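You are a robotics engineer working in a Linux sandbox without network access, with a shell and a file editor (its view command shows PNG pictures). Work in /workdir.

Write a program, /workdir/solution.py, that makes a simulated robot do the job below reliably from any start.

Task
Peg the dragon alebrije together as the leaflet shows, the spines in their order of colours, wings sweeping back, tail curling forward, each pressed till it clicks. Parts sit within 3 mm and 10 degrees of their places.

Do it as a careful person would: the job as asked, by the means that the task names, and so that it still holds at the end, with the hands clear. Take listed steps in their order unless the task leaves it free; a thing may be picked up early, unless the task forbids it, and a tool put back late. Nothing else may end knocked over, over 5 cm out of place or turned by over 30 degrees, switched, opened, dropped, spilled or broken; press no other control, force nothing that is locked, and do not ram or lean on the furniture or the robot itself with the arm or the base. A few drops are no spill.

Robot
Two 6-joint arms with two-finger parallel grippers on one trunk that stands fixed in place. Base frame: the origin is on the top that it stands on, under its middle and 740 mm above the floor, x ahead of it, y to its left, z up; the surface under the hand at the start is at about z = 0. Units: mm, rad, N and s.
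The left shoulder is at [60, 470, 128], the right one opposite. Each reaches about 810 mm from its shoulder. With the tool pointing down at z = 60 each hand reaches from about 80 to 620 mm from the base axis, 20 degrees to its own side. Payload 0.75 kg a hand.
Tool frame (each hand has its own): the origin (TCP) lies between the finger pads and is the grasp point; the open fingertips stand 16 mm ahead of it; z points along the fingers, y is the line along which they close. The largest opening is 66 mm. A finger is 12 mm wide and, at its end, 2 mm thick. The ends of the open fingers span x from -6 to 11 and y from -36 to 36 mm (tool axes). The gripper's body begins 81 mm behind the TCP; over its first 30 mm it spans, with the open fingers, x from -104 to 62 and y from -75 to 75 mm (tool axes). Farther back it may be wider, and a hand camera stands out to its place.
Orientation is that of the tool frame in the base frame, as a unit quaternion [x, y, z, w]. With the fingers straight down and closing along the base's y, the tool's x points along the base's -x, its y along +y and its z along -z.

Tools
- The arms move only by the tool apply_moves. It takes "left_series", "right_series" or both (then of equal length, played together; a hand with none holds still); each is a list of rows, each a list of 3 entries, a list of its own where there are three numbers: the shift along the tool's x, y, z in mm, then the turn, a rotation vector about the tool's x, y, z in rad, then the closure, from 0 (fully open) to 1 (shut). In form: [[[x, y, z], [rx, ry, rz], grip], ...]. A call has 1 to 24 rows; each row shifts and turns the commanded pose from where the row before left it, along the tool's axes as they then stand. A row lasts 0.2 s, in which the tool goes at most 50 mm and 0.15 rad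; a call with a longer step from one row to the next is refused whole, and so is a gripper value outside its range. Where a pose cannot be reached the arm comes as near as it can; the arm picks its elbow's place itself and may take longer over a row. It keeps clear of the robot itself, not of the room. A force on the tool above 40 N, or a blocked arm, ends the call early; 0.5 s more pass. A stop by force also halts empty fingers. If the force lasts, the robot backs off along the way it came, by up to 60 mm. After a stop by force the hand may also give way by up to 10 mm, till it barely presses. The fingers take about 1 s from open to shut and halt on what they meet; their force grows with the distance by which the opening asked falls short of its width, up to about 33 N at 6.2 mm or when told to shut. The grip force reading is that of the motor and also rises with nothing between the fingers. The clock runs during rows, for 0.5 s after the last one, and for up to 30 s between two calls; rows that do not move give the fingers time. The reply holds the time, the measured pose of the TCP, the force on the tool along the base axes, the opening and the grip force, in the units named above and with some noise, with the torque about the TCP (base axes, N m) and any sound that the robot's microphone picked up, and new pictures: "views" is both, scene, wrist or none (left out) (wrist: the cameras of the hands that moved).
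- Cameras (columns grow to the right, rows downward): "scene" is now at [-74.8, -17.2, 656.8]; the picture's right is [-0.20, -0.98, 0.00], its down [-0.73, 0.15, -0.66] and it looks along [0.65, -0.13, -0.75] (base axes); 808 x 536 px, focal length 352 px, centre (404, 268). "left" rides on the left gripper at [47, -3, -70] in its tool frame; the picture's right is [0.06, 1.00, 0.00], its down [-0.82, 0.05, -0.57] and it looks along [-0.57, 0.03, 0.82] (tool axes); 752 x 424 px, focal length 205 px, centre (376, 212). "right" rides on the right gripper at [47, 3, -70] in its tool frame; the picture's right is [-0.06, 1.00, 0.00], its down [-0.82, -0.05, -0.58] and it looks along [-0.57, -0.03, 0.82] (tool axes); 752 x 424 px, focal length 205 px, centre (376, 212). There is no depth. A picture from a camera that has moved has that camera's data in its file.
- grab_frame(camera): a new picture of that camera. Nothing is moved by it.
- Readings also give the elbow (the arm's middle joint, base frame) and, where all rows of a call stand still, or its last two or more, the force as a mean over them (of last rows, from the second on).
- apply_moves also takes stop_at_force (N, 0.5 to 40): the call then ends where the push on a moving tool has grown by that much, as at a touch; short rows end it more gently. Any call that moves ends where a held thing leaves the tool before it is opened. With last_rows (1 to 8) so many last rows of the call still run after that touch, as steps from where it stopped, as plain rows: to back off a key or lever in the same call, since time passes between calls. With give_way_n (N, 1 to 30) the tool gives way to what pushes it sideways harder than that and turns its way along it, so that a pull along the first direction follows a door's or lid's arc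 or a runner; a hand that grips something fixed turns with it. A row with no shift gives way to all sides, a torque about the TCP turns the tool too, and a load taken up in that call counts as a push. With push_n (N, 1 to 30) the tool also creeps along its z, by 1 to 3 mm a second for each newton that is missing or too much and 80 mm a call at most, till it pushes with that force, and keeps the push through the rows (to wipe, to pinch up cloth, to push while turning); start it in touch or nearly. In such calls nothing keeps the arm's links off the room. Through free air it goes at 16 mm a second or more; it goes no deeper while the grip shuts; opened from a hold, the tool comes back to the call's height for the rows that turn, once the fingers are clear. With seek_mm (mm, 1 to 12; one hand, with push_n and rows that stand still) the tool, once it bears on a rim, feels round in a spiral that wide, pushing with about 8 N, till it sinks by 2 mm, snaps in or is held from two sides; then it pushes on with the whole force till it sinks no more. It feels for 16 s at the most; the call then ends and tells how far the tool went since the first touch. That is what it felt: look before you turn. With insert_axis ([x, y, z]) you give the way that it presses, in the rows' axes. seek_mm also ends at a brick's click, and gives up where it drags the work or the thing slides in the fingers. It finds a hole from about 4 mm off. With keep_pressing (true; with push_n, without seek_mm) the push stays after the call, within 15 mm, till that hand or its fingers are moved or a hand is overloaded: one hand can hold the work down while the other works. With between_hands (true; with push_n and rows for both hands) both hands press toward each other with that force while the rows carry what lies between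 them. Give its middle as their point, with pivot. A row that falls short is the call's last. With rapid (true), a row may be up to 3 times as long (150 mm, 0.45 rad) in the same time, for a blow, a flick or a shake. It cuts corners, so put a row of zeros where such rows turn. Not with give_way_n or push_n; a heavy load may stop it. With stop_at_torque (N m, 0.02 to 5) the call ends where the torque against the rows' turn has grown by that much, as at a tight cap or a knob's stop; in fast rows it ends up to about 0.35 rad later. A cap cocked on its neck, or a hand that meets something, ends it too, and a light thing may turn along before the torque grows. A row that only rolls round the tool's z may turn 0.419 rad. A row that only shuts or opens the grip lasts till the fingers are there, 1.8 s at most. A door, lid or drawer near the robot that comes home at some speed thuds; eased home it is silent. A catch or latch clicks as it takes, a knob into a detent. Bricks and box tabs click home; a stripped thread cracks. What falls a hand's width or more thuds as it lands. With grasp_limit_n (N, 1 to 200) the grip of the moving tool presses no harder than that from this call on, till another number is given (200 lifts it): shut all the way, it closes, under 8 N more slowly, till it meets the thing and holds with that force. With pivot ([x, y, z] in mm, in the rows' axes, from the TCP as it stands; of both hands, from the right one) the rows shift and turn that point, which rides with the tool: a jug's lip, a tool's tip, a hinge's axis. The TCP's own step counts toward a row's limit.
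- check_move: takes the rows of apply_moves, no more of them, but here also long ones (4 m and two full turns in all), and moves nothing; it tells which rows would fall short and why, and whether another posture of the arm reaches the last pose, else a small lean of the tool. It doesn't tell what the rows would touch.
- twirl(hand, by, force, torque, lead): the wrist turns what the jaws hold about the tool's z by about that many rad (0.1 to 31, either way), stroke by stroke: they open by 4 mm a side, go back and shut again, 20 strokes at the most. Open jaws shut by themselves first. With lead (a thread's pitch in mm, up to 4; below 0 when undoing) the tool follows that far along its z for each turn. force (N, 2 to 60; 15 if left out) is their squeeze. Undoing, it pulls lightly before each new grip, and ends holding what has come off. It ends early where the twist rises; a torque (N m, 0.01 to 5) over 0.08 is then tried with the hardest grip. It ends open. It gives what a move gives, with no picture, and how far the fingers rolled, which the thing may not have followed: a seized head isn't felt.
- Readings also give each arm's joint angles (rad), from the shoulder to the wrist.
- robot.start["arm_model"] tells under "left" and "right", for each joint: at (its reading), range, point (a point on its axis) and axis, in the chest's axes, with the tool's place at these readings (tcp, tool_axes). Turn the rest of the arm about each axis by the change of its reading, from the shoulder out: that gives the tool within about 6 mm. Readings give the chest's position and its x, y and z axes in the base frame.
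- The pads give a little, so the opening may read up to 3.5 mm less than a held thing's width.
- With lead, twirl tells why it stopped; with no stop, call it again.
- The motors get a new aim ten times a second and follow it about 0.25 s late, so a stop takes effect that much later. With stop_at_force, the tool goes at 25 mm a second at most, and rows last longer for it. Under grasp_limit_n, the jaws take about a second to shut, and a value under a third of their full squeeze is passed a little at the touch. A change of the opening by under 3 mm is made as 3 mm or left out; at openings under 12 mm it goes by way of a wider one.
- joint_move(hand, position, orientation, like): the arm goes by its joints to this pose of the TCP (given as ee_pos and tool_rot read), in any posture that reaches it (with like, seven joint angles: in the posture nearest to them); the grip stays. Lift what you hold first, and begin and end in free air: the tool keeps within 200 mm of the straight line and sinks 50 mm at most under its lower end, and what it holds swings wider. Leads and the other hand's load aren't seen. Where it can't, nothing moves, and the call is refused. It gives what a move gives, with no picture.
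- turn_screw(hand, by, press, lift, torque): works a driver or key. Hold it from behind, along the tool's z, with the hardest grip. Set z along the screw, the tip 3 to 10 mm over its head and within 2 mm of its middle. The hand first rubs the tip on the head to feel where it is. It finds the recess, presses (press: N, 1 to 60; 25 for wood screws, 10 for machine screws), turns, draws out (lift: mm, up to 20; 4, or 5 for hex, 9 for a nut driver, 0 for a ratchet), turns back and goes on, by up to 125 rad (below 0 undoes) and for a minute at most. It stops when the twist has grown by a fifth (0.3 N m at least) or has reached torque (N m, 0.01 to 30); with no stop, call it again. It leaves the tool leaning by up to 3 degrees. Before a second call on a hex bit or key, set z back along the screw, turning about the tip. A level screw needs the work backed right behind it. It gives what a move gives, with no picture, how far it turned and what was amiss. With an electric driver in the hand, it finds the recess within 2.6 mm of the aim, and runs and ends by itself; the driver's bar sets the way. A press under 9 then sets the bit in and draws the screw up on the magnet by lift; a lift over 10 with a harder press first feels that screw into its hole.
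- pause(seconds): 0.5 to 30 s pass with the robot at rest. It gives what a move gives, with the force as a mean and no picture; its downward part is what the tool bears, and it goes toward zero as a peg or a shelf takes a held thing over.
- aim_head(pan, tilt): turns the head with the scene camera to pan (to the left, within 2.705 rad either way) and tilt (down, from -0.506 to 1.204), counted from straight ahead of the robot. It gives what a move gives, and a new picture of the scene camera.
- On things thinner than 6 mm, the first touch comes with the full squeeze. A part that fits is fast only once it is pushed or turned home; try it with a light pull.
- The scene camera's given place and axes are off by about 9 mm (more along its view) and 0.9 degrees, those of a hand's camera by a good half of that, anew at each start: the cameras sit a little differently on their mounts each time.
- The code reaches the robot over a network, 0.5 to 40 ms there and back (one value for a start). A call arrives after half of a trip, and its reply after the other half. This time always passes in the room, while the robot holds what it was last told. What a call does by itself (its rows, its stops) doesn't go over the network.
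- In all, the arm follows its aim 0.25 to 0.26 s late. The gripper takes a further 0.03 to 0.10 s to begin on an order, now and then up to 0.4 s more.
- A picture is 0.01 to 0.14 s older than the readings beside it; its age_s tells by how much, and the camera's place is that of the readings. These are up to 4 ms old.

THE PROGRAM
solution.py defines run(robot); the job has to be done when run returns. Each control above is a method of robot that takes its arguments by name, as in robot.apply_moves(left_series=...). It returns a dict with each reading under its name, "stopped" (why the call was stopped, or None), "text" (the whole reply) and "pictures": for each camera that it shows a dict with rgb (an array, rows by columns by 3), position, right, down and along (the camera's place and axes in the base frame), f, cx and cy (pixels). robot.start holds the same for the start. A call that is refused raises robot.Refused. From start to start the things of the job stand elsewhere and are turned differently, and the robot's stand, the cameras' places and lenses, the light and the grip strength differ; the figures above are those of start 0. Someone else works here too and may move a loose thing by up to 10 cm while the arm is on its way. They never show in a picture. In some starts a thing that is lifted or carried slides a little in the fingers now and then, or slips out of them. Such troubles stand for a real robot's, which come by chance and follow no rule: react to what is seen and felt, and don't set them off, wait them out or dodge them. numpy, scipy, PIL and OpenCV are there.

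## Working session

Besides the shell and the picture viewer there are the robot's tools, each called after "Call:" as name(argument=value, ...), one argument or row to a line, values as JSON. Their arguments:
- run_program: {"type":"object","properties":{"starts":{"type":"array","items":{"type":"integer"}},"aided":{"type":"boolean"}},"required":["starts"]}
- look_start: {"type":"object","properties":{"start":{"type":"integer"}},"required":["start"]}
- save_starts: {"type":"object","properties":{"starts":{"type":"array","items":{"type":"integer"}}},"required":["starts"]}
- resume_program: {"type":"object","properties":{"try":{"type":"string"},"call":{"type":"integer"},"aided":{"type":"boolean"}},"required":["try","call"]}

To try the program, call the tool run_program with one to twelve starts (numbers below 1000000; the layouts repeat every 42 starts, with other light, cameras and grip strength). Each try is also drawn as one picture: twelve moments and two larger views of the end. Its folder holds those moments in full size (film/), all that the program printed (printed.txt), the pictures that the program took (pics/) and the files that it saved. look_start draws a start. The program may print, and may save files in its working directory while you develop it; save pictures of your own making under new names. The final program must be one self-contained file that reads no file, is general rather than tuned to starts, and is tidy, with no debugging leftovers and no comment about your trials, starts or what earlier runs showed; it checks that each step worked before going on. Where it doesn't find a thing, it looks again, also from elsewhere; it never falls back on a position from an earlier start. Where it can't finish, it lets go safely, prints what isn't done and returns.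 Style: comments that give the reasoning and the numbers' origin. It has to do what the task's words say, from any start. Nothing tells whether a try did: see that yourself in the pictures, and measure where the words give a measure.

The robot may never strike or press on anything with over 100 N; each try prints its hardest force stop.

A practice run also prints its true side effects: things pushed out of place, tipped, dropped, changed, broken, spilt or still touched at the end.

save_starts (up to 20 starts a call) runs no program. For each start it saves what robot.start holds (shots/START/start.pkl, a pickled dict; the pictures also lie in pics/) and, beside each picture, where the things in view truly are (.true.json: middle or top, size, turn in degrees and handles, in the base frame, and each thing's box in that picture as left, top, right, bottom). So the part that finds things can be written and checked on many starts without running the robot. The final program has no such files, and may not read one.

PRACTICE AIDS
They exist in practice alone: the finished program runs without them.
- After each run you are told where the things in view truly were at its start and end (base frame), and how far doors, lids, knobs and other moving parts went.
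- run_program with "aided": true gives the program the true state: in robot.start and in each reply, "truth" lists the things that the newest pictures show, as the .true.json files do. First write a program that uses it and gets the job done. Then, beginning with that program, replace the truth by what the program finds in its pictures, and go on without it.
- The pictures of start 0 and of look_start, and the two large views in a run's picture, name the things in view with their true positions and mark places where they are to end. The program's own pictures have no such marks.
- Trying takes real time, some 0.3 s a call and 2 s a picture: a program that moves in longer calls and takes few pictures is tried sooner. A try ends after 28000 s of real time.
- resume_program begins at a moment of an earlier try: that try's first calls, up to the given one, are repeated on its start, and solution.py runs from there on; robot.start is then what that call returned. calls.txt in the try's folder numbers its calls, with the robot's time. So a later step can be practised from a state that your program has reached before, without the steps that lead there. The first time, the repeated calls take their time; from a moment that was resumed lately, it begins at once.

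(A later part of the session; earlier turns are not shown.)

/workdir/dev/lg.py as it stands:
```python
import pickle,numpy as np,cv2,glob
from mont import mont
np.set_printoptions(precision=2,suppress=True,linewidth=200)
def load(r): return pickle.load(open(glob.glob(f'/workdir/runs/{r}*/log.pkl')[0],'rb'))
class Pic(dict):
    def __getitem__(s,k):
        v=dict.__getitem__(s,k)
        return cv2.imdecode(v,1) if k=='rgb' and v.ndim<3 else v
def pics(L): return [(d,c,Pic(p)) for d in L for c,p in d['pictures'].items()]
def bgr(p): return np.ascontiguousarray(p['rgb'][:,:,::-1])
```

```bash
cd /workdir && cat src/e_job.py | sed -n 481,952p
```

```text
            arm.rise(100)
            self.locate(arm, board)

    def pick(self, part):
        arm = self.arm_for(part)
        self.rig.clicked = False
        part.hold = self.grip(part, self.best_grasp(part, self.rig.place("dragon"))[1])
        part.state, part.dots = "hand", part.hold.dots
        start, board = arm.tool(), inv(arm.tool()) @ self.rig.place(part.board)
        if part.lean:  # a leaning peg binds in its socket
            peg = part.standing(self.rig.place(part.board)) @ shift(z=-PEG / 2)
            arm.jump(peg @ turn(y=-part.lean / 2) @ inv(peg) @ arm.command)
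        picture = arm.rise(80, look=True)["pictures"][arm.name]
        self.rig.touch(part.board)
        self.check_hold(arm, picture)
        lying, lifted = (stands_out(arm.view(picture), T) for T in (self.rig.place(part.board), arm.tool() @ board))
        dbg('  board', round(1000 * lying), round(1000 * lifted))
        if lifted < lying + 0.01:
            self.observe(arm, part.board, picture)
            return
        arm.move(shift(z=4) @ start, stride=6)
        self.rig.forget(part.board)
        # Where the board has dropped off on the way down, the peg now stands on top of it, and the part is kept.
        if arm.tool()[2, 3] < start[2, 3] + 9:
            arm.open_to(part.opening)
            part.state, part.hold = "board", None
        raise Trouble(f"the board came up with the {part.name}")

    def insert(self, part):
        """Set the peg half way into its slot, feeling round where it meets the rim."""
        arm = self.arm_for(part)

        def target(x, y, height):
            return part.seated(self.rig.place("dragon")) @ shift(x, y, height + PEG) @ inv(part.hold.pose)

        def depth():
            return PEG - (inv(part.seated(self.rig.place("dragon"))) @ arm.tool() @ part.hold.pose)[2, 3]

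        # Where the camera would look past an end of the dragon, the first look is taken from nearer its middle.
        eye = carry(inv(self.rig.place("dragon")) @ target(0, 0, 0), [47, 0, -70])[0]
        self.approach(arm, "dragon", lambda: target(np.clip(eye, -140, 130) - eye, 0, 64))
        arm.move(target(0, 0, 55), target(0, 0, 24), stride=20)
        for x, y in FEELING:
            picture = arm.look()
            self.check_hold(arm, picture)
            self.observe(arm, "dragon", picture)
            arm.hover(target(x, y, 4), carry(part.hold.pose, [0, 0, -PEG]), 0.55)
            step, free = depth() - 3.5, min(arm.force[2], 5)
            log = [depth()]  # dbg(
            # The rim stops the tip at a depth of about 1 mm; friction alone may hold the arm up too.
            for _ in range(7):
                arm.jump(shift(z=step) @ arm.command)
                log += [depth(), arm.force[2]]  # dbg(
                step = -2
                if depth() > 6.5 or arm.force[2] > free + (4 if depth() < 4 else 8):
                    break
            dbg('PECK', part.name, (x, y), round(free), np.array(log))
            self.rig.touch("dragon")
            if depth() > 6.5 or self.rig.clicked:
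                part.misses = 0
                return
            part.hold.knock()
            arm.rise(25)
        part.misses += 1
        raise Trouble(f"the {part.name} did not find its slot")

    def push(self, part, forces, floor, plumb=False):
        """Press harder and harder until a click, or until the TCP is less than floor mm over the slot. Then let go."""
        arm = self.arm_for(part)
        command, start = arm.command, arm.tool()
        # Straight down, a push near either end would tip the dragon. It is slanted toward the middle of the feet
        # (x = 30), by 20 degrees at the tail, which is still too little to slide them.
        slant = 0 if self.holder or plumb else (30 - SLOTS[part.slot, 0]) / 310
        way = (inv(start) @ self.rig.place("dragon"))[:3, :3] @ [slant, 0, -1] / np.hypot(slant, 1)
        self.rig.touch("dragon")
        try:
            for force in forces:
                if self.rig.clicked or arm.tool()[2, 3] < SLOTS[part.slot, 2] + floor:
                    break
                # The soft arm gives sideways under load, which cocks a part that is pressed on top: steer that back.
                back = plumb * np.clip((inv(arm.tool()) @ start)[:3, 3], [-3, -3, 0], [3, 3, 0])
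                arm.play([[back.round(1).tolist(), [0, 0, 0], arm.grip]] + arm.still(5),
                         push_n=force, insert_axis=way.round(3).tolist())
                dbg('  press', force, round(start[2, 3] - arm.tool()[2, 3], 1), arm.force, arm.opening)
            arm.jump(command @ shift(z=(inv(start) @ arm.tool())[2, 3] + 2))
        finally:  # whatever happens, the hand must not lift the dragon by this part
            if arm.opening > 1:
                arm.open_to(part.thickness + 22)
            part.state, part.hold = "home" if self.rig.clicked else "slot", None

    def press_in_grip(self, part):
        # The fingers begin to slip at about 24 N, and their tips are to stay 3 mm up. A horn, on which they slip
        # sooner, is only let down into its hole.
        self.push(part, () if part.name == "horn" else FORCES[:-1], 16 + 3)
        self.arm_for(part).rise(part.top[1] + 30)

    def turn_back(self, part, grasp, spin):
        """A horn may have rolled between the pads or on the hole's rim. While it is loose, that is undone."""
        arm, around = self.arm_for(part), np.r_[self.tall_balls(), arm_balls(self.holder, self.holder.tool())]
        command, start, spin = arm.command, arm.tool(), 0.8 * spin  # a little less, so as not to overshoot
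        dbg('SPUN', round(np.degrees(spin)), [round(np.degrees(wrap(np.radians(t['yaw']) - yaw_of(self.rig.place('dragon'))))) for t in _LOG[-1].get('truth', []) if 'horn' in t['name'] and np.linalg.norm((t['centre'] - arm.tool()[:3, 3])[:2]) < 12])
        # Where the hand has no room to turn that way, it takes hold from further round. 3 degrees are let be.
        for ahead in (0, spin / 2, spin) if abs(spin) > 0.05 else ():
            begin, end = (inv(grasp) @ turn(z=angle) @ grasp for angle in (ahead, ahead - spin))
            if min(room_at(arm, start @ begin, around), room_at(arm, start @ end, around)) > 0:
                if ahead:
                    arm.open_to(part.opening)
                    arm.jump(command @ begin)
                    arm.open_to(0)
                arm.jump(command @ end)
                dbg('  turned from', np.degrees(ahead), arm.opening, arm.force)
                return

    def press_on_cone(self, part):
        """A horn's point is too small to press on. Fingers that shut on its steep upper part wedge there instead."""
        arm, grasp = self.arm_for(part), shift(z=26) @ part.grasps[0]

        def target():
            return part.seated(self.rig.place("dragon")) @ grasp

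        arm.open_to(part.opening)
        self.approach(arm, "dragon", lambda: shift(z=44) @ target())
        arm.hover(target(), np.array([2.5, 0, 16]), 0.9)
        picture = arm.open_to(0, look=True)["pictures"][arm.name]
        dbg('cone', arm.opening, arm.force)
        if arm.opening < 2:
            part.misses += 1
            raise Trouble("the horn is not between the fingers")
        self.turn_back(part, grasp, part.dots.spin(arm.own_view(picture), inv(grasp)))
        self.push(part, FORCES, 34)
        arm.rise(50)

    def press_on_top(self, part):
        """Where the part slips in the grip before it clicks, the shut fingertips press on its top."""
        arm, grasp = self.arm_for(part), self.best_grasp(part, self.rig.place("dragon"))[1]

        def target(height, lean):
            top = part.seated(self.rig.place("dragon")) @ shift(part.top[0], 0, part.top[1]) @ turn(z=yaw_of(grasp @ DOWN)) @ DOWN
            out = (top[:2, 3] - arm.shoulder[:2]) / np.linalg.norm(top[:2, 3] - arm.shoulder[:2])
            return frame(turn(lean * out[1], -lean * out[0])[:3, :3] @ top[:3, :3], top[:3, 3]) @ shift(-2.5, 0, -18 - height)

        # Far out, a tall part's top is only reached with the wrist leaning toward the shoulder.
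        lean = next((lean for lean in (0, 0.07, 0.14, 0.21) if arm.slack(target(36, lean)) > 0), 0.28)
        arm.open_to(30)
        self.approach(arm, "dragon", lambda: target(30, lean))
        arm.open_to(0)
        arm.hover(target(8, lean), np.array([2.5, 0, 18]), 0.7)
        floor = part.top[1] + 18 - 6  # shut fingertips reach 18 mm ahead; 6 mm under its top, they have missed the part
        self.push(part, FORCES, floor, plumb=part.name != "tail")
        part.misses += arm.tool()[2, 3] < SLOTS[part.slot, 2] + floor
        arm.rise(30)

    def hold_down(self, arm):
        """Let this arm's fingertips press the rump onto the table; with None, neither."""
        if self.holder not in (None, arm):
            holder, self.holder = self.holder, None
            self.rig.touch("dragon")
            holder.jump(holder.command)
            holder.rise(60)
        if arm is not self.holder:
            self.park(self.other(arm))
            arm.open_to(16)
            self.approach(arm, "dragon", lambda: shift(z=60) @ self.rig.place("dragon") @ BACK)
            arm.move(shift(z=25) @ self.rig.place("dragon") @ BACK)
            arm.hover(shift(z=8) @ self.rig.place("dragon") @ BACK, np.zeros(3), 2)
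            self.holder = arm
            arm.play(arm.still(6), push_n=7, keep_pressing=True)
            self.rig.touch("dragon")
            dbg('hold', arm.force, d6(inv(self.rig.place("dragon") @ BACK) @ arm.tool()))
            if np.linalg.norm((arm.tool() - self.rig.place("dragon") @ BACK)[:3, 3]) > 9:
                raise Trouble(f"the {arm.name} hand has missed the rump")

    def mount(self, part):
        arm = self.arm_for(part)
        if part.state == "board":
            self.draw_out(self.left)
            self.draw_out(self.right)
        if part.state != "slot":
            self.make_room(part)
        self.hold_down(self.other(arm) if self.needs_hold(part) else None)
        if not self.holder:
            self.park(self.other(arm))
        if part.state == "board":
            self.pick(part)
        if part.state == "hand":
            self.insert(part)
            self.press_in_grip(part)
        if part.state == "slot" and part.name == "horn":
            self.press_on_cone(part)
        if part.state == "slot":
            self.press_on_top(part)
        if part.state != "home":
            raise Trouble(f"the {part.name} has not clicked")

    # ----- a part that has slipped -----

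    def meet(self, first, options):
        """Bring one hand to where the other can come to it, both leaning as little as may be.

        Each option is a pose of the second hand in the first one's tool frame. Returns the one chosen.
        """
        second = self.other(first)
        self.park(second)
        turns = np.array([turn(z=yaw) @ turn(y=lean) @ DOWN @ turn(z=roll) for yaw, roll in lattice(*[np.arange(0, 6.2, 0.26)] * 2)
                          for lean in (0.5, 0.8, 1.1)])
        poses = np.concatenate([shift(x, y, 290) @ turns for x, y in lattice((200, 260, 320), (-60, 0, 60))])
        balls, best = self.all_balls(None), (0, None, None)
        for option in options:
            pairs = (first, poses), (second, poses @ option), (second, poses @ option @ shift(z=-100))
            merit = np.min([np.minimum(arm.slack(T), 0.3) * (1 - T[:, 2, 2]) for arm, T in pairs], axis=0)
            # Each wrist stays on its own side.
            merit *= np.all([arm.side * (T[:, 1, 3] - arm.hand * T[:, 1, 2]) > 90 for arm, T in pairs], axis=0)
            free = (k for k in np.argsort(-merit)[:300] if all(clearance(arm, T[k], balls) > 40 for arm, T in pairs))
            k = next(free, None)
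            if k is not None and merit[k] > best[0]:
                best = merit[k], poses[k], option
        if best[1] is None:
            raise Trouble("the hands have no room to meet")
        dbg('meet', first.name, round(best[0], 2), best[1][:3, 3], best[1][:3, 2], (best[1] @ best[2])[:3, 2])
        self.travel(first, best[1])
        return best[2]

    def seize(self, arm, target, width, feel=False):
        """Go ahead along the fingers to a pose and shut them on something that wide.

        With feel, they go the last 7 mm in steps, and up to 5 mm beyond, until they touch the table.
        """
        start, opening = arm.command, arm.opening
        try:
            arm.move(target @ shift(z=-20), stride=15)
            arm.hover(target @ shift(z=-7 * feel), np.zeros(3), 1.2)
            free = min(arm.force[2], 5)
            for _ in range(4 * feel):
                if arm.force[2] < free + 4:
                    arm.jump(arm.command @ shift(z=3))
            arm.open_to(0)
            dbg('seized', arm.name, arm.opening, arm.force, d6(inv(target) @ arm.tool()))
            if abs(arm.opening - width + 1) > 3:
                raise Trouble(f"the {arm.name} fingers have missed")
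        except Trouble:
            arm.open_to(opening)
            arm.play(arm.rows([start], 15))
            raise

    def take_peg(self, arm, part, T, faces):
        """Shut the fingers on the peg of a part that shows its face at about T."""
        arm.open_to(FETCHING)
        picture = self.travel(arm, T @ part.by_peg(T) @ shift(15, 0, -75), look=True)
        T = fit_faces(faces + [self.face(arm.view(picture), part)], T @ inv(part.flat), 25, [0], 0.3)
        dbg('  peg', truth_off(part, T))
        grasp = part.by_peg(T)
        arm.move(T @ grasp @ shift(z=-45))
        self.seize(arm, T @ grasp, PEG_WIDTH, feel=True)
        part.state, part.hand, part.hold, part.peg = "by its peg", arm.name, None, gripped(T, grasp, arm.tool())

    def hand_over(self, part):
        """Pass a part that is held by its peg to the other hand, which takes it as from the board."""
        giver, taker = self.arm_for(part), self.other(self.arm_for(part))
        grasp = self.best_grasp(part, self.rig.place("dragon"), taker)[1]
        grasp = shift(z=max(30 - grasp[2, 3], 0)) @ grasp  # the fingertips of the two hands stay 15 mm apart
        self.meet(giver, [part.peg @ grasp])
        taker.open_to(44)
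        target = giver.tool() @ part.peg @ grasp
        self.travel(taker, target @ shift(z=-part.top[1] - 10))
        self.seize(taker, target, part.thickness)
        view = giver.view(giver.look())
        pose = gripped(giver.tool() @ part.peg, grasp, other_hand(view, taker.tool(), taker.opening))
        giver.open_to(34)
        part.state, part.hand, part.hold = "hand", taker.name, Hold(part, pose, taker.own_view(taker.look()))
        part.dots, part.misses = part.hold.dots, 0
        part.hold.least = Hold.FAINT  # light and background of a leaning hand are unlike those at work
        giver.move(giver.tool() @ shift(z=-80), stride=15)
        dbg('  handed', truth_off(part, taker.tool() @ part.hold.pose), d6(grasp @ pose))

    def relieve(self, part):
        """The other hand looks at the face of a part that has shifted in the fingers, and takes it by its peg."""
        arm, helper = self.arm_for(part), self.other(self.arm_for(part))
        # The plane between the pads is looked at from either side, from far enough to show a whole wing.
        planes = [shift(z=15) @ frame([[0, side, 0], [0, 0, side], [1, 0, 0]]) for side in (-1, 1)]
        eye = self.meet(arm, [plane @ shift(z=165) @ DOWN for plane in planes])
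        face = self.face(helper.view(self.travel(helper, arm.tool() @ eye, look=True)), part)
        T = fit_faces([face], arm.tool() @ eye @ DOWN @ shift(z=-165), 70, (0,))
        pose = inv(arm.tool()) @ T
        dbg('  examined', truth_off(part, T), d6(pose))
        self.meet(arm, [pose @ part.by_peg(T)])
        self.take_peg(helper, part, arm.tool() @ pose, [])
        arm.open_to(36)
        arm.move(arm.tool() @ shift(z=-100), stride=15)

    def lay_down(self, part):
        """Let go of a held part on the freest spot of the table, leaning, so that it comes to lie on a face."""
        self.get_clear()
        arm = self.arm_for(part)
        balls = self.all_balls(arm)
        spots = [shift(x, arm.side * y, 28) @ DOWN @ turn(x=0.5) for x, y in lattice(range(200, 481, 40), range(100, 471, 40))]
        spot = max(spots, key=lambda T: min(room_at(arm, T, balls), foot_clearance(arm, T, 66), 90) - 0.01 * T[0, 3])
        self.travel(arm, shift(z=110) @ spot)
        try:
            arm.move(spot, stride=8, stop_at_force=6)
        except Trouble:  # it has touched down
            pass
        part.state, part.hold = "lost", None
        arm.open_to(40)
        arm.rise(120)

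    def face(self, view, part, afar=False):
        """A picture of a part, less the other parts of its colour and, from afar, all else that is painted."""
        rims = [placed(p.standing(self.rig.place(p.board)) if p.state == "board" else p.seated(self.rig.place("dragon")), p.balls)
                for p in self.parts if p.state in ("board", "slot", "home") and (afar or p.colour == part.colour)]
        # A part's balls line its rim, so they are repeated further in.
        known = [rim + share * (rim.mean(0) - rim) + [0, 0, 0, 6] for rim in rims for share in (0, 0.4, 0.8)]
        return Face(view, part, np.concatenate([self.tall_balls()] + known + [placed(self.rig.place("dragon"), DRAGON)] * afar))

    def inspect(self, part, middle):
        """A close look at a place, from two sides and from straight above: the hand, its pictures and the part's hull."""
        eye, faces = min(self.rig.arms, key=lambda arm: np.linalg.norm(arm.shoulder - middle)), []
        yaw = np.arctan2(*(middle - eye.shoulder)[1::-1])
        self.park(self.other(eye))
        for turned, pitch in ((0.9, -0.1), (-0.9, -0.1), (0, GAZE)):
            faces.append(self.face(eye.view(self.look_at(eye, middle, yaw + turned, pitch, 200)), part))
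            points = hull(faces, middle, placed(self.rig.place("dragon"), DRAGON))
            dbg('  hull', len(points), points.mean(0) if len(points) else '')
            if len(points) < 20:  # a quarter of the smallest part
                raise Trouble(f"no {part.name} lies there")
            if len(faces) > 1:
                middle = points.mean(0)
        return eye, faces, points

    def find_fallen(self, part):
        """Look with the head, then from above the board and the dragon. Returns what a close look shows, or None."""
        arm = self.arm_for(part)
        for thing in (None, part.board, "dragon"):
            try:
                T = self.rig.place(thing or "dragon")
                self.park(self.other(arm))
                view = arm.view(self.look_at(arm, T[:3, 3], self.across(arm, T), 0, 340)) if thing else self.overview
                rating, middle = self.face(view, part, afar=True).blot()
                dbg('fallen', thing, round(rating, 2), middle)
                if rating > 0.1:
                    return self.inspect(part, middle)
            except Trouble as trouble:
                print(trouble)
                dbg('TROUBLE', trouble)
        return None

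    def free_grasp(self, part, grasps, low, wanted):
        """The arm and the grasp that have most room among the things over a height; at about equal room, the wanted arm."""
        balls = self.all_balls(None)
        balls = balls[balls[:, 2] + balls[:, 3] > low] - [0, 0, 0, 5]  # the fingers are thinner than their boxes

        def room(arm, grasp):
            return min(foot_clearance(arm, grasp, FETCHING), *(room_at(arm, grasp @ shift(z=z), balls) for z in (0, -75)))

        arm, grasp = max(((arm, grasp) for arm in self.rig.arms for grasp in grasps),
                         key=lambda option: min(room(*option), 15) + (option[0] is wanted))
        dbg('  room', arm.name, room(arm, grasp))
        if room(arm, grasp) < 0:
            raise Trouble(f"the {part.name} lies where no hand can take it")
        self.park(self.other(arm))
        return arm, grasp

    def fetch(self, part, eye, faces, points):
        """Take a fallen part: by its peg where it lies flat, by its faces where it stands on edge."""
        middle, (spread, axes) = points.mean(0), np.linalg.eigh(np.cov(points[:, :2].T))
        dbg('  width', np.sqrt(12 * spread), np.percentile(points[:, 2], (5, 95)))
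        # An even strip is sqrt(12) standard deviations wide.
        if part.name != "horn" and np.sqrt(12 * spread[0]) < part.thickness + 8:
            height = max(np.percentile(points[:, 2], 95) - 25, 20)
            over = shift(*middle[:2], height) @ turn(z=np.arctan2(axes[1, 1], axes[0, 1]))
            arm, grasp = self.free_grasp(part, [over @ DOWN, over @ turn(z=np.pi) @ DOWN], height - 16, self.arm_for(part))
            arm.open_to(FETCHING)
            self.travel(arm, shift(z=75) @ grasp)
            self.seize(arm, grasp, part.thickness)
            part.state, part.hand = "askew", arm.name
        else:
            T = fit_faces(faces, shift(*middle[:2]), 40, part.thickness / 2 + np.arange(0, 19, 6))
            dbg('  lies', truth_off(part, T))
            arm, _ = self.free_grasp(part, [T @ part.by_peg(T)], T[2, 3] + 3, self.other(self.arm_for(part)))
            self.take_peg(arm, part, T, faces if arm is eye else [])
        arm.rise(120)

    def pick_up(self, part):
        """Search for a part that is not where it should be, and fetch it."""
        found = self.find_fallen(part)
        in_socket = carry(part.standing(self.rig.place(part.board)), part.rim.mean(0))
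        if found and np.linalg.norm(found[2].mean(0) - in_socket) > 12:
            part.state = "lost"
            self.fetch(part, *found)
        elif part.state == "lost":  # it may have slid back into its socket; the next grip will tell
            part.state, part.hand = "board", part.board.split()[0]

    def regain(self, part):
        """After a trouble, get a part that has slipped into a proper grip again. Two misses also count as a slip."""
        self.check_grip(part)
        arm, astray = self.arm_for(part), part.misses > 1
        part.misses %= 2
        if part.state == "hand":
            if part.hold.follow(arm.own_view(arm.look())) and not astray:
                part.hold.least = Hold.FAINT
            else:
                part.state, part.hold = "askew", None
        if part.state == "lost" or astray and part.state in ("board", "slot"):
            self.pick_up(part)
        try:
            if part.state == "askew":
                self.relieve(part)
            if part.state == "by its peg":
                self.hand_over(part)
        except Trouble:
            part.misses += 1
            if part.misses > 1 and part.held:  # the hands do not manage it in this grip
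                self.lay_down(part)
            raise

    # ----- the whole -----

    def get_clear(self):
        self.hold_down(None)
        for arm in self.rig.arms:
            self.park(arm)

    def recover(self):
        """Get clear, and see whether anything has been moved."""
        self.get_clear()
        for thing, T in self.survey().items():
            change = to6(inv(self.rig.place(thing)) @ T)
            dbg('survey', thing, d6(inv(self.rig.place(thing)) @ T))
            if np.linalg.norm(change[:2]) > 16 or abs(change[5]) > 0.13:
                arm = min(self.rig.arms, key=lambda arm: np.linalg.norm(arm.shoulder - T[:3, 3]))
                self.locate(arm, thing, T)
                self.park(arm)

    def persist(self, part):
        """Mount a part, taking it up again after each trouble."""
        for attempt in range(8):
            dbg('=====', part.name, part.state)
            try:
                if attempt:
                    self.recover()
                    self.regain(part)
                if part.state != "home":
                    self.mount(part)
                return
            except Trouble as trouble:
                print(f"{part.name}: {trouble}")
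                dbg('TROUBLE', trouble)

    def assemble(self):
        """The order is binding, so the work ends at a part that cannot be mounted."""
        self.prepare()
        for part in self.parts:
            self.persist(part)
            if part.state != "home":
                return

    def let_go(self):
        for part in self.parts:
            if part.held:
                self.lay_down(part)

    def work(self):
        for step in (self.assemble, self.let_go, self.get_clear):
            try:
                step()
            except Trouble as trouble:
                print(trouble)
        missing = [p.name for p in self.parts if p.state != "home"]
        print("Not done: " + ", ".join(missing) if missing else "All parts have clicked home.")


def run(robot):
    Job(robot).work()
```

```bash
cd /workdir && cat src/d_room.py
```

```text
# ---------------------------------------------------------------------------
# The parts. A part's frame lies on its shoulder, z up the peg, x toward the dragon's tail.
# ---------------------------------------------------------------------------

PEG, PEG_WIDTH = 14.0, 8.0  # of every peg, to a millimetre or two


class Part:
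    """One part: its socket on the board, its slot in the dragon, its outline (x, z) and how it is taken."""

    def __init__(self, name, colour, hand, socket, slot, outline, thickness, grips, opening, top, lean=0.0, yaw=0.0):
        self.name, self.colour, self.hand, self.socket, self.slot = name, colour, hand, socket, slot
        self.board = hand + " board"
        self.thickness, self.opening, self.top, self.yaw = thickness, opening, top, yaw
        # A grip is (x, z, yaw, pitch); pitch lifts the camera. The pads' middle lies 2.5 mm from the TCP toward it.
        self.grasps = [shift(x, 0, z) @ turn(z=a) @ turn(y=b) @ DOWN @ shift(-2.5) for x, z, a, b in grips]
        self.lean = lean  # top-heavy parts lean in their loose sockets, about the peg's middle
        corners = np.array([(x, 0, z) for x, z in outline], float)
        self.rim = np.concatenate([np.linspace(a, b, int(np.linalg.norm(b - a) / 0.1), endpoint=False)
                                   for a, b in zip(corners, np.roll(corners, -1, axis=0))])
        self.balls = np.c_[self.rim[::50], np.full(len(self.rim[::50]), thickness / 2)]
        self.balls[:, [0, 2]] += 2.5 * np.sign(self.balls[:, [0, 2]].mean(0) - self.balls[:, [0, 2]])
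        self.flat = turn(x=-np.pi / 2) @ shift(*-self.rim.mean(0))  # lying on a face, round the origin
        # Then "hand", "slot" and, after the click, "home". After a slip: "lost", held "askew" or held "by its peg".
        self.state = "board"
        self.hold = self.dots = self.peg = None
        self.misses = 0  # how often in a row the fingers have not met it, or its peg has not met the slot

    @property
    def held(self):
        return self.state in ("hand", "askew", "by its peg")

    def standing(self, board):
        return board @ shift(*self.socket, BOARD[0, 2] - PEG / 2) @ turn(y=self.lean) @ shift(z=PEG / 2) @ turn(z=self.yaw)

    def seated(self, dragon):
        return dragon @ shift(*SLOTS[self.slot]) @ turn(z=self.yaw)

    def by_peg(self, T):
        """A grasp on the peg's narrow sides, from the face that is up in pose T, the part pointing toward the camera.

        The fingertips stay 3 mm short of the other face, on which the part may be lying.
        """
        side = -np.sign(T[2, 1])
        return frame([[0, side, 0], [0, 0, side], [1, 0, 0]], (0, 0, -8)) @ shift(-2.5, 0, self.thickness / 2 - 19)


SPINE_SOCKETS = [(-50, 30), (-25, -30), (50, 30), (75, -30), (-75, -30), (0, 30), (25, -30)]


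def leaflet_steps():
    """The parts in the leaflet's order. Outlines and sockets are measured from hand pictures."""
    def both_sides(half):
        return [(-x, z) for x, z in half] + half[::-1]

    def either_way(x, z, pitch=0.0):
        return (x, z, 0, pitch), (x, z, np.pi, pitch)

    parts = [Part(f"{colour} spine", colour, "left", SPINE_SOCKETS[k], k, both_sides([(8.5, 0), (10.5, 0.3 * h), (7.5, 0.65 * h), (0.1, h)]),
                  8, either_way(0, 23), 24, (0, h))
             for k, (colour, h) in enumerate(zip(HUES, (34, 40, 45, 47, 45, 40, 34)))]
    # The horns stand only 27 mm apart, so the fingers close along the body, with the other horn between them.
    parts += [Part("horn", "white", "right", socket, slot, both_sides([(7, 0), (6.5, 15), (4.3, 32), (1.2, 46)]),
                   12, [(0, 24, 0, 0)], 26, (0, 46), yaw=np.pi / 2) for socket, slot in (((25, -35), 8), ((75, -35), 7))]
    # Ears, tail and wings are taken high, so that the fingers' wide roots, the palm and the camera stay over all tips.
    parts += [Part("ear", "yellow", "right", socket, slot, both_sides([(7, 0), (12.5, 19), (11.5, 36), (0.1, 55)]),
                   7, either_way(0, 40), 15, (0, 56)) for socket, slot in (((-25, -35), 9), ((-75, -35), 10))]
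    tail = [(-8, 0), (-6, 28), (19, 65), (19, 80), (10, 92), (5, 102), (12, 105), (22, 99), (36, 82), (36, 57), (10, 18), (8, 0)]
    tail_grips = (7, 38, 0, 0.05), (7, 38, np.pi, -0.15)  # from behind, the camera has to lean away from the curl
    parts.append(Part("tail", "green", "right", (50, 30), 11, tail, 12, tail_grips, 24, (12, 104), lean=0.052))
    wing = [(-11, 0), (-14, 44), (0, 73), (30, 89), (66, 85), (57, 65), (72, 60), (55, 44), (64, 34), (33, 19), (10, 0)]
    parts += [Part("wing", "orange", "right", socket, slot, wing, 7, either_way(0, 38, 0.05), 17, (7, 82), lean=0.07)
              for socket, slot in (((-75, 45), 13), ((-75, 5), 12))]
    return parts


class Dots:
    """The dark dots on a horn, as its hand sees them. Being round, it shows by nothing else how it is turned."""
    STEP = 0.025  # rad round the horn, about half a pixel

    def __init__(self, view, pose):
        self.middle = self.unrolled(view, pose)[15:-15, 32:-32]

    def unrolled(self, view, pose):
        z, angle = np.meshgrid(np.arange(0, 34, 0.4), np.pi + self.STEP * np.arange(-50, 51), indexing="ij")
        radius = np.interp(z, (0, 15, 32), (6.7, 6.3, 4.3))
        points = np.stack([radius * np.cos(angle), radius * np.sin(angle), z], -1)
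        tone = np.log(view.sample(view.project(points, pose)).sum(2) + 30)
        return cv2.morphologyEx(tone, cv2.MORPH_BLACKHAT, np.ones((15, 1)))

    def spin(self, view, pose):
        """How far the horn is turned about its own axis from a pose; 0 where the dots are not made out."""
        score = cv2.matchTemplate(self.unrolled(view, pose), self.middle, cv2.TM_CCOEFF_NORMED)
        dbg('  dots', score.max(), np.unravel_index(score.argmax(), score.shape))
        return self.STEP * (score.max(0).argmax() - 32) * (score.max() > 0.45)


class Hold:
    """How a part lies between the fingers, followed in the pictures of the hand's own camera.

    Where the grip gives, the part sinks by its weight, and a top-heavy one also swings round the pads.
    The camera sees it edge on: its ends and dots give directions, and the width of the edge gives distance.
    """
    FAINT = 0.35  # a likeness that a part in place never falls to

    def __init__(self, part, pose, view):
        self.first = self.pose = pose  # in the tool frame, as is the view
        self.round, top_heavy = part.name == "horn", part.lean > 0
        # A change of light or background alone leaves a likeness of 0.5, or 0.75 on a large part. The grip is given
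        # up below the second figure; for a part that may swing far, that is set high until it gives a false alarm.
        self.plain, self.least = (0.67, 0.67) if top_heavy else (0.6, self.FAINT)
        self.dots = Dots(view, pose) if self.round else None
        self.slide = np.zeros(2)  # sunk (mm) and swung (rad)
        self.slides = lattice(np.arange(-1, 14, 0.5), np.arange(0, 0.33, 0.01) if top_heavy else [0])
        eye = carry(inv(pose), view.pose[:3, 3]) * [1, 0, 1]
        ray = part.rim - eye
        angle, distance = np.arctan2(ray[:, 0], -ray[:, 2]), np.linalg.norm(ray, axis=1)
        # One row of points a pixel, on the nearest edge, and 12 rows and a millimetre beyond the outline.
        # Of a horn only the middle strip is taken: its flanks look alike however it swings.
        rows = np.rint((angle - angle.min()) * view.f).astype(int)
        depth = np.full(rows.max() + 1, np.inf)
        np.minimum.at(depth, rows, distance)
        beyond = np.pad(np.zeros((len(depth) - 4, 11), bool), ((14, 14), (2, 2)), constant_values=True)
        depth = np.pad(ndimage.minimum_filter1d(depth, 3), 12, mode="edge")
        angle = angle.min() + (np.arange(len(depth)) - 12) / view.f
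        middle = eye + depth[:, None] * np.c_[np.sin(angle), 0 * angle, -np.cos(angle)]
        points = middle[:, None] + np.outer(np.linspace(-1, 1, 15), [0, 1.5 if self.round else part.thickness / 2 + 1, 0])
        # What is nearer than about 25 mm shows black.
        shown = view.holds(view.project(points, pose), 10).all(1) & (carry(inv(view.pose) @ pose, middle)[:, 2] > 25)
        self.points, self.beyond = points[shown], beyond[shown]
        self.pad = carry(inv(pose), [2.5, 0, 14])  # the pads pinch hardest at their tips
        self.reference = view.sample(view.project(self.points, pose), self.likeness(view))

    def likeness(self, view):
        """A map that is 1 on the part's plain paint, in light or shade, and 0 on its dots and most else."""
        uv = view.project(self.points[:, 5:10][~self.beyond[:, 7]], self.pose)
        bright = view.rgb.sum(2)
        tint = cv2.GaussianBlur((view.rgb - bright[..., None] / 3) / (bright[..., None] + 25), (0, 0), 0.8)
        own = np.median(view.sample(uv, tint), axis=(0, 1))
        off = np.linalg.norm(tint - own, axis=2)
        if self.round:  # a white horn takes on the table's tint, so its brightness has to help
            level = bright / np.median(view.sample(uv, bright))
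            return np.float32(np.exp(-(off / 0.045) ** 4) * ramp(level, 2, 1.5) * ramp(level, 0.3, 0.55))
        beside = cv2.morphologyEx(bright, cv2.MORPH_CLOSE, np.ones((13, 1)))
        return np.float32(np.exp(-(off / (0.06 + 0.35 * np.linalg.norm(own))) ** 4) * ramp(bright / (beside + 1), 0.4, 0.9))

    def knock(self):
        """Each pad holds a round part at one point only, so a knock on its peg swings it either way."""
        if self.round:
            self.slides = lattice(self.slide[:1], np.arange(-0.4, 0.4, 0.01))

    def moved(self, slide, roll=0.0):
        return self.first @ shift(*self.pad - [0, 0, slide[0]]) @ turn(roll, slide[1]) @ shift(*-self.pad)

    def follow(self, view):
        """Update the pose from a new picture, if that is plain enough. Returns whether the grip is still of use."""
        like = self.likeness(view)

        def seen(slide, roll):
            return view.sample(view.project(self.points, self.moved(slide, roll)), like)

        def misfit(slide, roll):
            more = seen(slide, roll) - self.reference
            weight = np.where(self.beyond & (more > 0), 0.25, 1)  # something of the same colour may lie behind
            return np.mean(weight * np.tanh(more / 0.5) ** 2) + 0.003 * np.sum(np.abs(slide - self.slide) / [3, 0.07])

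        # The socket held the part a degree or so askew in the first picture; that must not be taken for a swing.
        best = self.slide
        for _ in range(2):
            roll = min(np.arange(-0.03, 0.031, 0.0025), key=lambda roll: misfit(best, roll))
            best = min(self.slides, key=lambda slide: misfit(slide, roll))
        alike = np.corrcoef(seen(best, roll).ravel(), self.reference.ravel())[0, 1]
        self.quality = alike  # dbg(
        if alike > self.plain:
            self.slide, self.pose = best, self.moved(best)
        # To undo a swing of over 12 degrees, the hand would have to lean into the parts that are already mounted.
        return alike > self.least and (self.round or self.slide[1] < 0.21)


class Face:
    """A picture in which a part shows its face: lying on the table, or held up by the other hand."""

    def __init__(self, view, part, known):
        cues = Cues(view)
        own = cues.paper if part.colour == "white" else cues.paint * ramp(cues.hue_off(HUES[part.colour]), 18, 10)
        own = cv2.morphologyEx(np.float32(own), cv2.MORPH_CLOSE, np.ones((3, 3)))  # over the small dots
        self.view, self.part, self.map = view, part, np.maximum(own, np.float32(0.3 * (1 - cues.lit)))  # fingers hide it
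        ahead = carry(inv(view.pose), known[:, :3])[:, 2]
        for (u, v), radius in zip(view.project(known[ahead > 30, :3]), view.f * (known[:, 3] / ahead)[ahead > 30]):
            cv2.circle(self.map, (int(u), int(v)), int(radius), 0, -1)  # the known things bear the same colours
        self.map = cv2.GaussianBlur(self.map, (0, 0), 1)
        self.rim = part.rim[::15]
        along = np.roll(self.rim, -1, 0) - np.roll(self.rim, 1, 0)
        self.outward = np.cross(along, [0, 1, 0]) / np.linalg.norm(along, axis=1, keepdims=True)

    def blot(self):
        """Rating and place of the plainest patch of the part's colour and size, anywhere on the table."""
        spots = np.mgrid[20:700:4, -760:760:4, 10:11][..., 0].transpose(1, 2, 0)
        uv, size = self.view.project(spots), self.part.top[1] / 20
        own = np.float32((self.view.sample(uv, self.map) > 0.5) & self.view.holds(uv))
        rating = ndimage.gaussian_filter(own, size) - ndimage.gaussian_filter(own, 3 * size)
        best = np.unravel_index(rating.argmax(), rating.shape)
        return rating[best], spots[best]

    def find(self, plane, within, swing=np.pi):
        """Rating and rough pose of the part in a plane, so many mm and rad from lying as in Part.flat.

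        Where any turn is allowed, either face may be up.
        """
        found = []
        for lying in [self.part.flat, turn(x=np.pi) @ self.part.flat][:1 + (swing == np.pi)]:
            layers = [(self.map, 0, carry(lying, np.concatenate([self.rim + d * self.outward for d in offsets]))[:, :2], weight)
                      for offsets, weight in (((-2, -5), 1), ((3, 7), -1))]
            rating, T = search(self.view, layers, np.eye(4), within, swing, np.clip(within / 50, 1.5, 4), plane)
            found.append((rating, plane @ T @ lying))
        return max(found, key=lambda pair: pair[0])

    def rating(self, T):
        """How much more of the colour lies just inside the outline than just outside it."""
        eye = carry(inv(T), self.view.pose[:3, 3])
        # Where the narrow side shows, the outline is that of the far face.
        near = np.sign(eye[1]) * np.tanh(-np.sum(self.outward * (eye - self.rim), axis=1) / 5)
        edge = self.rim + np.outer(near, [0, self.part.thickness / 2, 0])
        uv = self.view.project(edge[:, None] + np.array([-3, -1, 1, 3])[:, None] * self.outward[:, None], T)
        return np.mean(self.view.sample(uv, self.map) @ [0.5, 0.5, -0.5, -0.5] * self.view.holds(uv).all(1))


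def hull(faces, around, balls):
    """The points of a 3 mm grid, near a place and outside the balls, that show the part's colour in all pictures."""
    points = np.mgrid[-75:76:3, -75:76:3, 2:110:3].reshape(3, 51, -1).transpose(1, 2, 0) + [*around[:2], 0]
    shown = True
    for face in faces:
        uv = face.view.project(points)
        shown = shown & (face.view.sample(uv, face.map) > 0.5) & face.view.holds(uv)
    points = points[shown]
    return points[np.all(np.linalg.norm(points[:, None] - balls[:, :3], axis=2) > balls[:, 3] + 4, axis=1)]


def fit_faces(faces, plane, within, heights, swing=np.pi):
    """Pose of a part that lies at one of some heights over a plane, from the last picture and then from all.

    A single picture tells little of distance and tilt, so with that alone the part is kept close to the plane.
    """
    def rating(T):
        return np.mean([face.rating(T) for face in faces])

    T = max((faces[-1].find(plane @ shift(z=height), within, swing)[1] for height in heights), key=rating)
    spread = np.array([4, 4, 4, 0.1, 0.1, 0.1] if len(faces) > 1 else [4, 1, 4, 0.015, 0.1, 0.015])

    def misfit(v):
        sunk = max(faces[0].part.thickness / 2 - 1 - carry(T @ from6(v * spread), faces[0].rim)[:, 2].min(), 0)  # into the table
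        return 0.005 * v @ v + 0.05 * sunk - rating(T @ from6(v * spread))

    best = minimize(misfit, np.zeros(6), method="Nelder-Mead",
                    options={"initial_simplex": np.r_[np.zeros((1, 6)), np.eye(6)], "xatol": 0.02})
    T = T @ from6(best.x * spread)
    dbg('  faces', [round(float(face.rating(T)), 2) for face in faces], best.x * spread)
    if rating(T) < 0.25:
        raise Trouble(f"the {faces[0].part.name} is not made out")
    return T


# ---------------------------------------------------------------------------
# The room, as balls (x, y, z, radius), and the hand, as boxes
# ---------------------------------------------------------------------------


def placed(T, balls):
    return np.c_[carry(T, balls[:, :3]), balls[:, 3]]


def string_of_balls(a, b, radius):
    count = int(np.linalg.norm(np.subtract(b, a)) / (0.7 * radius)) + 2
    return np.c_[np.linspace(a, b, count), np.full(count, radius)]


DRAGON = np.array([[x, 0, ridge - width + 3, width] for x, width, ridge in SECTIONS]
                  + [[x, y, z, r] for x in (-35, 100) for side in (-1, 1) for y, z, r in ((54 * side, 8, 18), (42 * side, 35, 16))])
BOARD_BALLS = np.c_[lattice(np.linspace(-91, 91, 14), np.linspace(-51, 51, 8)), np.full((112, 2), 9.0)]
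# The sheet is 420 mm wide and 265 mm high and leans back by a quarter of that.
LEAFLET = np.array([[x, 0.25 * z + 10, z, 14] for x, z in lattice(np.linspace(-200, 200, 23), np.linspace(10, 255, 15))]
                   + [[x, y, 20, 20] for x, y in lattice((-190, 190), range(30, 190, 25))])
POLE = np.r_[string_of_balls((0, 0, 30), (-70, 0, 600), 30), [[0, 0, 0, 55]]]
# From side views of the hand, in its frame: x from and to, half width in y (beyond the opening, for the first two), z.
HAND = np.array([[-14, 14, 13, -5, 18], [-33, 33, 25, -70, -5], [-26, 26, 78, -100, -68], [24, 76, 24, -110, -58],
                 [-118, -25, 36, -135, -86], [-42, 42, 42, -235, -95]], float)


def from_hand(T, points, opening):
    width = HAND[:, 2] + opening / 2 * (np.arange(len(HAND)) < 2)
    low, high = np.c_[HAND[:, 0], -width, HAND[:, 3]], np.c_[HAND[:, 1], width, HAND[:, 4]]
    p = carry(inv(T), points)[:, None]
    return np.linalg.norm(p - np.clip(p, low, high), axis=2).min(1)


def foot_clearance(arm, T, opening):
    """The robot keeps the hand out of a dome round the arm's own foot; its size is what check_move tells."""
    return from_hand(T, [[*arm.shoulder[:2], 9]], opening)[0] - 121


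def clearance(arm, T, balls, opening=30.0):
    """Least distance (mm) from the hand at a pose, and from its arm, to the balls."""
    distance, joints = from_hand(T, balls[:, :3], opening), arm.links(T)
    for a, b in zip(joints, joints[1:]):
        share = np.clip((balls[:, :3] - a) @ (b - a) / ((b - a) @ (b - a)), 0, 1)
        distance = np.minimum(distance, np.linalg.norm(balls[:, :3] - a - share[:, None] * (b - a), axis=1) - 40)
    return (distance - balls[:, 3]).min()


def room_at(arm, T, balls):
    """Clearance, with the room that the joints have left counted in at 150 mm a radian."""
    return min(clearance(arm, T, balls), 150 * arm.slack(T))


def arm_balls(arm, T):
    shoulder, elbow, wrist = arm.links(T)
    hand = np.r_[string_of_balls((0, 0, -35), (0, 0, -200), 48), string_of_balls((0, -55, -85), (0, 55, -85), 28),
                 string_of_balls((50, 0, -85), (-85, 0, -110), 36)]
    return np.r_[placed(T, hand), string_of_balls(shoulder, elbow, 45), string_of_balls(elbow, wrist, 42)]


# Where the body is narrow enough for the fingers: the rump and the snout, with the camera on the outer side.
RUMP, SNOUT = shift(132, 0, 62) @ turn(z=np.pi) @ DOWN, shift(-139, 0, 96) @ DOWN
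SNOUT_LEANING = shift(-143, 0, 96) @ turn(y=-0.3) @ DOWN  # away from the horns
BACK = shift(136, 0, 94) @ turn(z=np.pi) @ DOWN  # the fingertips on top of the rump, beside the tail's slot


def fork(grasp):
    """The opening that just nips an end with the pads' leading edges. Shut fingers would squeeze it out like a pip."""
    return 2 * np.interp(grasp[0, 3] - 6 * np.sign(grasp[0, 3]), *SECTIONS[:, :2].T) - 3.5


def axle(grasp):
    """The x about which the dragon turns when an end is moved sideways.

    Its feet rub round x = 25, some 85 mm from there on average; that puts the pivot beyond this middle.
    """
    return 25 - 85 ** 2 / (grasp[0, 3] - 25)


def plan_slide(start, low, tall, holds, wanted, fault):
    """Cheapest way to slide the dragon to a good place, as a list of ((arm, grasp), poses); None if there is none.

    Both ends taper, so a pinch there neither pulls nor twists: the dragon is steered like a wheelbarrow.
    The body has to keep off the low balls, the hand off the tall ones. wanted(poses) gives a
    rough extra cost of ending at many places at once; fault(pose) adds what only a slow test shows.
    """
    cell, origin = np.array([12, 12, 2 * np.pi / 48]), (24, 30, 0)
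    first = np.array([start[0, 3], start[1, 3], yaw_of(start)])
    grid = on_table(*np.moveaxis((np.moveaxis(np.indices((49, 61, 48)), 0, -1) - origin) * cell + first, -1, 0))
    floor = lattice(range(-200, 800, 5), range(-700, 700, 5))

    def spot(p):
        return np.moveaxis(grid[..., :2, :2] @ p[:2] + grid[..., :2, 3], -1, 0)

    def distance_map(balls):
        room = np.full(len(floor), np.inf)
        for ball in balls:
            room = np.minimum(room, np.hypot(*(floor - ball[:2]).T) - ball[3])
        return lambda u, v: ndimage.map_coordinates(room.reshape(280, 200), [v / 5 + 140, u / 5 + 40], order=1)

    to_low, to_tall = distance_map(low), distance_map(tall)
    # The table's front edge lies just behind the pole.
    room = np.min([np.minimum(to_low(*spot(ball)), spot(ball)[0] + 10) - ball[3] for ball in DRAGON], axis=0)
    toll = np.where(room > min(8, room[origin] - 5), 1 + np.maximum(35 - room, 0) / 6, np.inf)
    toll[[0, -1]] = toll[:, [0, -1]] = np.inf
    tolls = []
    for arm, grasp in holds:
        below, beside = to_low(*spot(grasp[:2, 3])), to_tall(*spot(carry(grasp, [0, 0, -90])))
        free = (arm.slack(grid @ grasp) > 0.1) & (arm.slack(grid @ shift(z=50) @ grasp) > 0)
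        free &= np.hypot(*(spot(grasp[:2, 3]).T - arm.shoulder[:2]).T) > 200
        # The fingers stay above the boards, and the hand reaches 78 mm to the side.
        free &= (below > min(45, below[origin] - 5)) & (beside > np.clip(beside[origin] - 5, 60, 88))
        tolls.append(np.where(free, toll, np.inf))
    tolls, pivots = np.array(tolls), np.array([axle(grasp) for _, grasp in holds])

    # A search in waves that keeps the cheapest arrival in each cell. Rows are x, y, yaw, hold, cost, parent.
    # Costs are in mm of sliding: a step of yaw swings the hand by 25 mm, and a new grip counts as 200.
    def key_of(rows):
        index = np.rint([rows[:, 3], *((rows[:, :3] - first) / cell + origin).T]).astype(int)
        return np.ravel_multi_index(index, tolls.shape, ("clip", "clip", "clip", "wrap"))

    nodes, best = np.zeros((0, 6)), np.full(tolls.size, np.inf)
    wave, lengths = np.array([[*first, k, 0, -1] for k in range(len(holds))]), 1.0
    while len(wave):
        key = key_of(wave)
        wave[:, 4] += lengths * tolls.ravel()[key]
        order = np.argsort(wave[:, 4])
        order = order[np.unique(key[order], return_index=True)[1]]
        order = order[wave[order, 4] < np.minimum(best[key[order]] - 5, 2500)]
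        best[key[order]] = wave[order, 4]
        x, y, yaw, hold, cost = wave[order, :5].T
        parent, pivot = len(nodes) + np.arange(len(order)), pivots[hold.astype(int)]
        nodes = np.r_[nodes, wave[order]]
        wave, lengths = [np.c_[x, y, yaw, 0 * x + k, cost + 200, parent] for k in range(len(holds))], [1] * len(holds)
        for push, turned in ((3, 1), (3, -1), (20, 0), (20, 1), (20, -1)):  # some push keeps the end in the fork
            new = yaw + turned * cell[2]
            way = pivot * (np.exp(1j * yaw) - np.exp(1j * new)) + np.sign(pivot) * push * np.exp(0.5j * (yaw + new))
            wave.append(np.c_[x + way.real, y + way.imag, new, hold, cost, parent])
            lengths.append(np.hypot(push, 25 * turned))
        wave, lengths = np.concatenate(wave), np.repeat(lengths, len(order))
    total = nodes[:, 4] + wanted(on_table(*nodes[:, :3].T)) + 12 * (tolls.ravel()[key_of(nodes)] - 1)
    order = np.argsort(total)
    order = order[np.sort(np.unique(key_of(nodes[order]) % toll.size, return_index=True)[1])]
    least, last = np.inf, None
    for candidate in order[:1500]:
        if total[candidate] >= least:
            break
        exact = total[candidate] + fault(on_table(*nodes[candidate, :3]))
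        if exact < least:
            least, last = exact, candidate
    if last is None:
        return None
    legs = []
    while nodes[last, 5] >= 0:
        node, last = nodes[last], int(nodes[last, 5])
        if node[3] == nodes[last, 3]:
            if not legs or legs[0][0] is not holds[int(node[3])]:
                legs.insert(0, (holds[int(node[3])], []))
            legs[0][1].insert(0, on_table(*node[:3]))
    return legs
```

```bash
cd /workdir && ls runs | tail -12; ls runs/090_start1047 | head; ls runs/090_start1047/pics | tail -50 | tr '\n' ' '; cat dev/sh.py dev/rg.sh
```

```text
079_start1062
080_start1051
081_start1051
082_start1051
083_start1041
084_start1048
085_start1044
086_start1044
087_start1041
088_start1046
089_start1047
090_start1047
calls.txt
dbg.txt
film
film.png
log.pkl
paint.pkl
pics
printed.txt
snap_462.pkl
snap_558.pkl
780_right.json 780_right.png 784_right.json 784_right.png 787_scene.json 787_scene.png 788_right.json 788_right.png 789_right.json 789_right.png 791_right.json 791_right.png 811_right.json 811_right.png 821_scene.json 821_scene.png 823_right.json 823_right.png 835_scene.json 835_scene.png 836_right.json 836_right.png 837_right.json 837_right.png 839_right.json 839_right.png 849_scene.json 849_scene.png 851_right.json 851_right.png 865_scene.json 865_scene.png 866_right.json 866_right.png 867_right.json 867_right.png 869_right.json 869_right.png 881_scene.json 881_scene.png 883_right.json 883_right.png 893_scene.json 893_scene.png 894_right.json 894_right.png 895_right.json 895_right.png 897_right.json 897_right.png # sh.py run cols width crop(x0,y0,x1,y1|-) ids...
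from lg import *
import sys
P=pics(load(sys.argv[1]));ids=[int(a) for a in sys.argv[5:]]
c=None if sys.argv[4]=='-' else [int(a) for a in sys.argv[4].split(',')]
mont([bgr(P[i][2])[c[1]:c[3],c[0]:c[2]] if c else bgr(P[i][2]) for i in ids],int(sys.argv[2]),int(sys.argv[3]),'/workdir/tmp/m.png',ids)
#!/bin/bash
# rg.sh RUN n0 n1 [pattern] [chars] [width]
awk -F'[][ ]' -v a=$2 -v b=$3 '$2>=a && $2<=b' /workdir/runs/$1/dbg.txt | grep -E "${4:-.}" | sed 's/  */ /g;s/\[ /[/g;s/ \]/]/g' | cut -c1-${6:-170} | head -c ${5:-4000}
```

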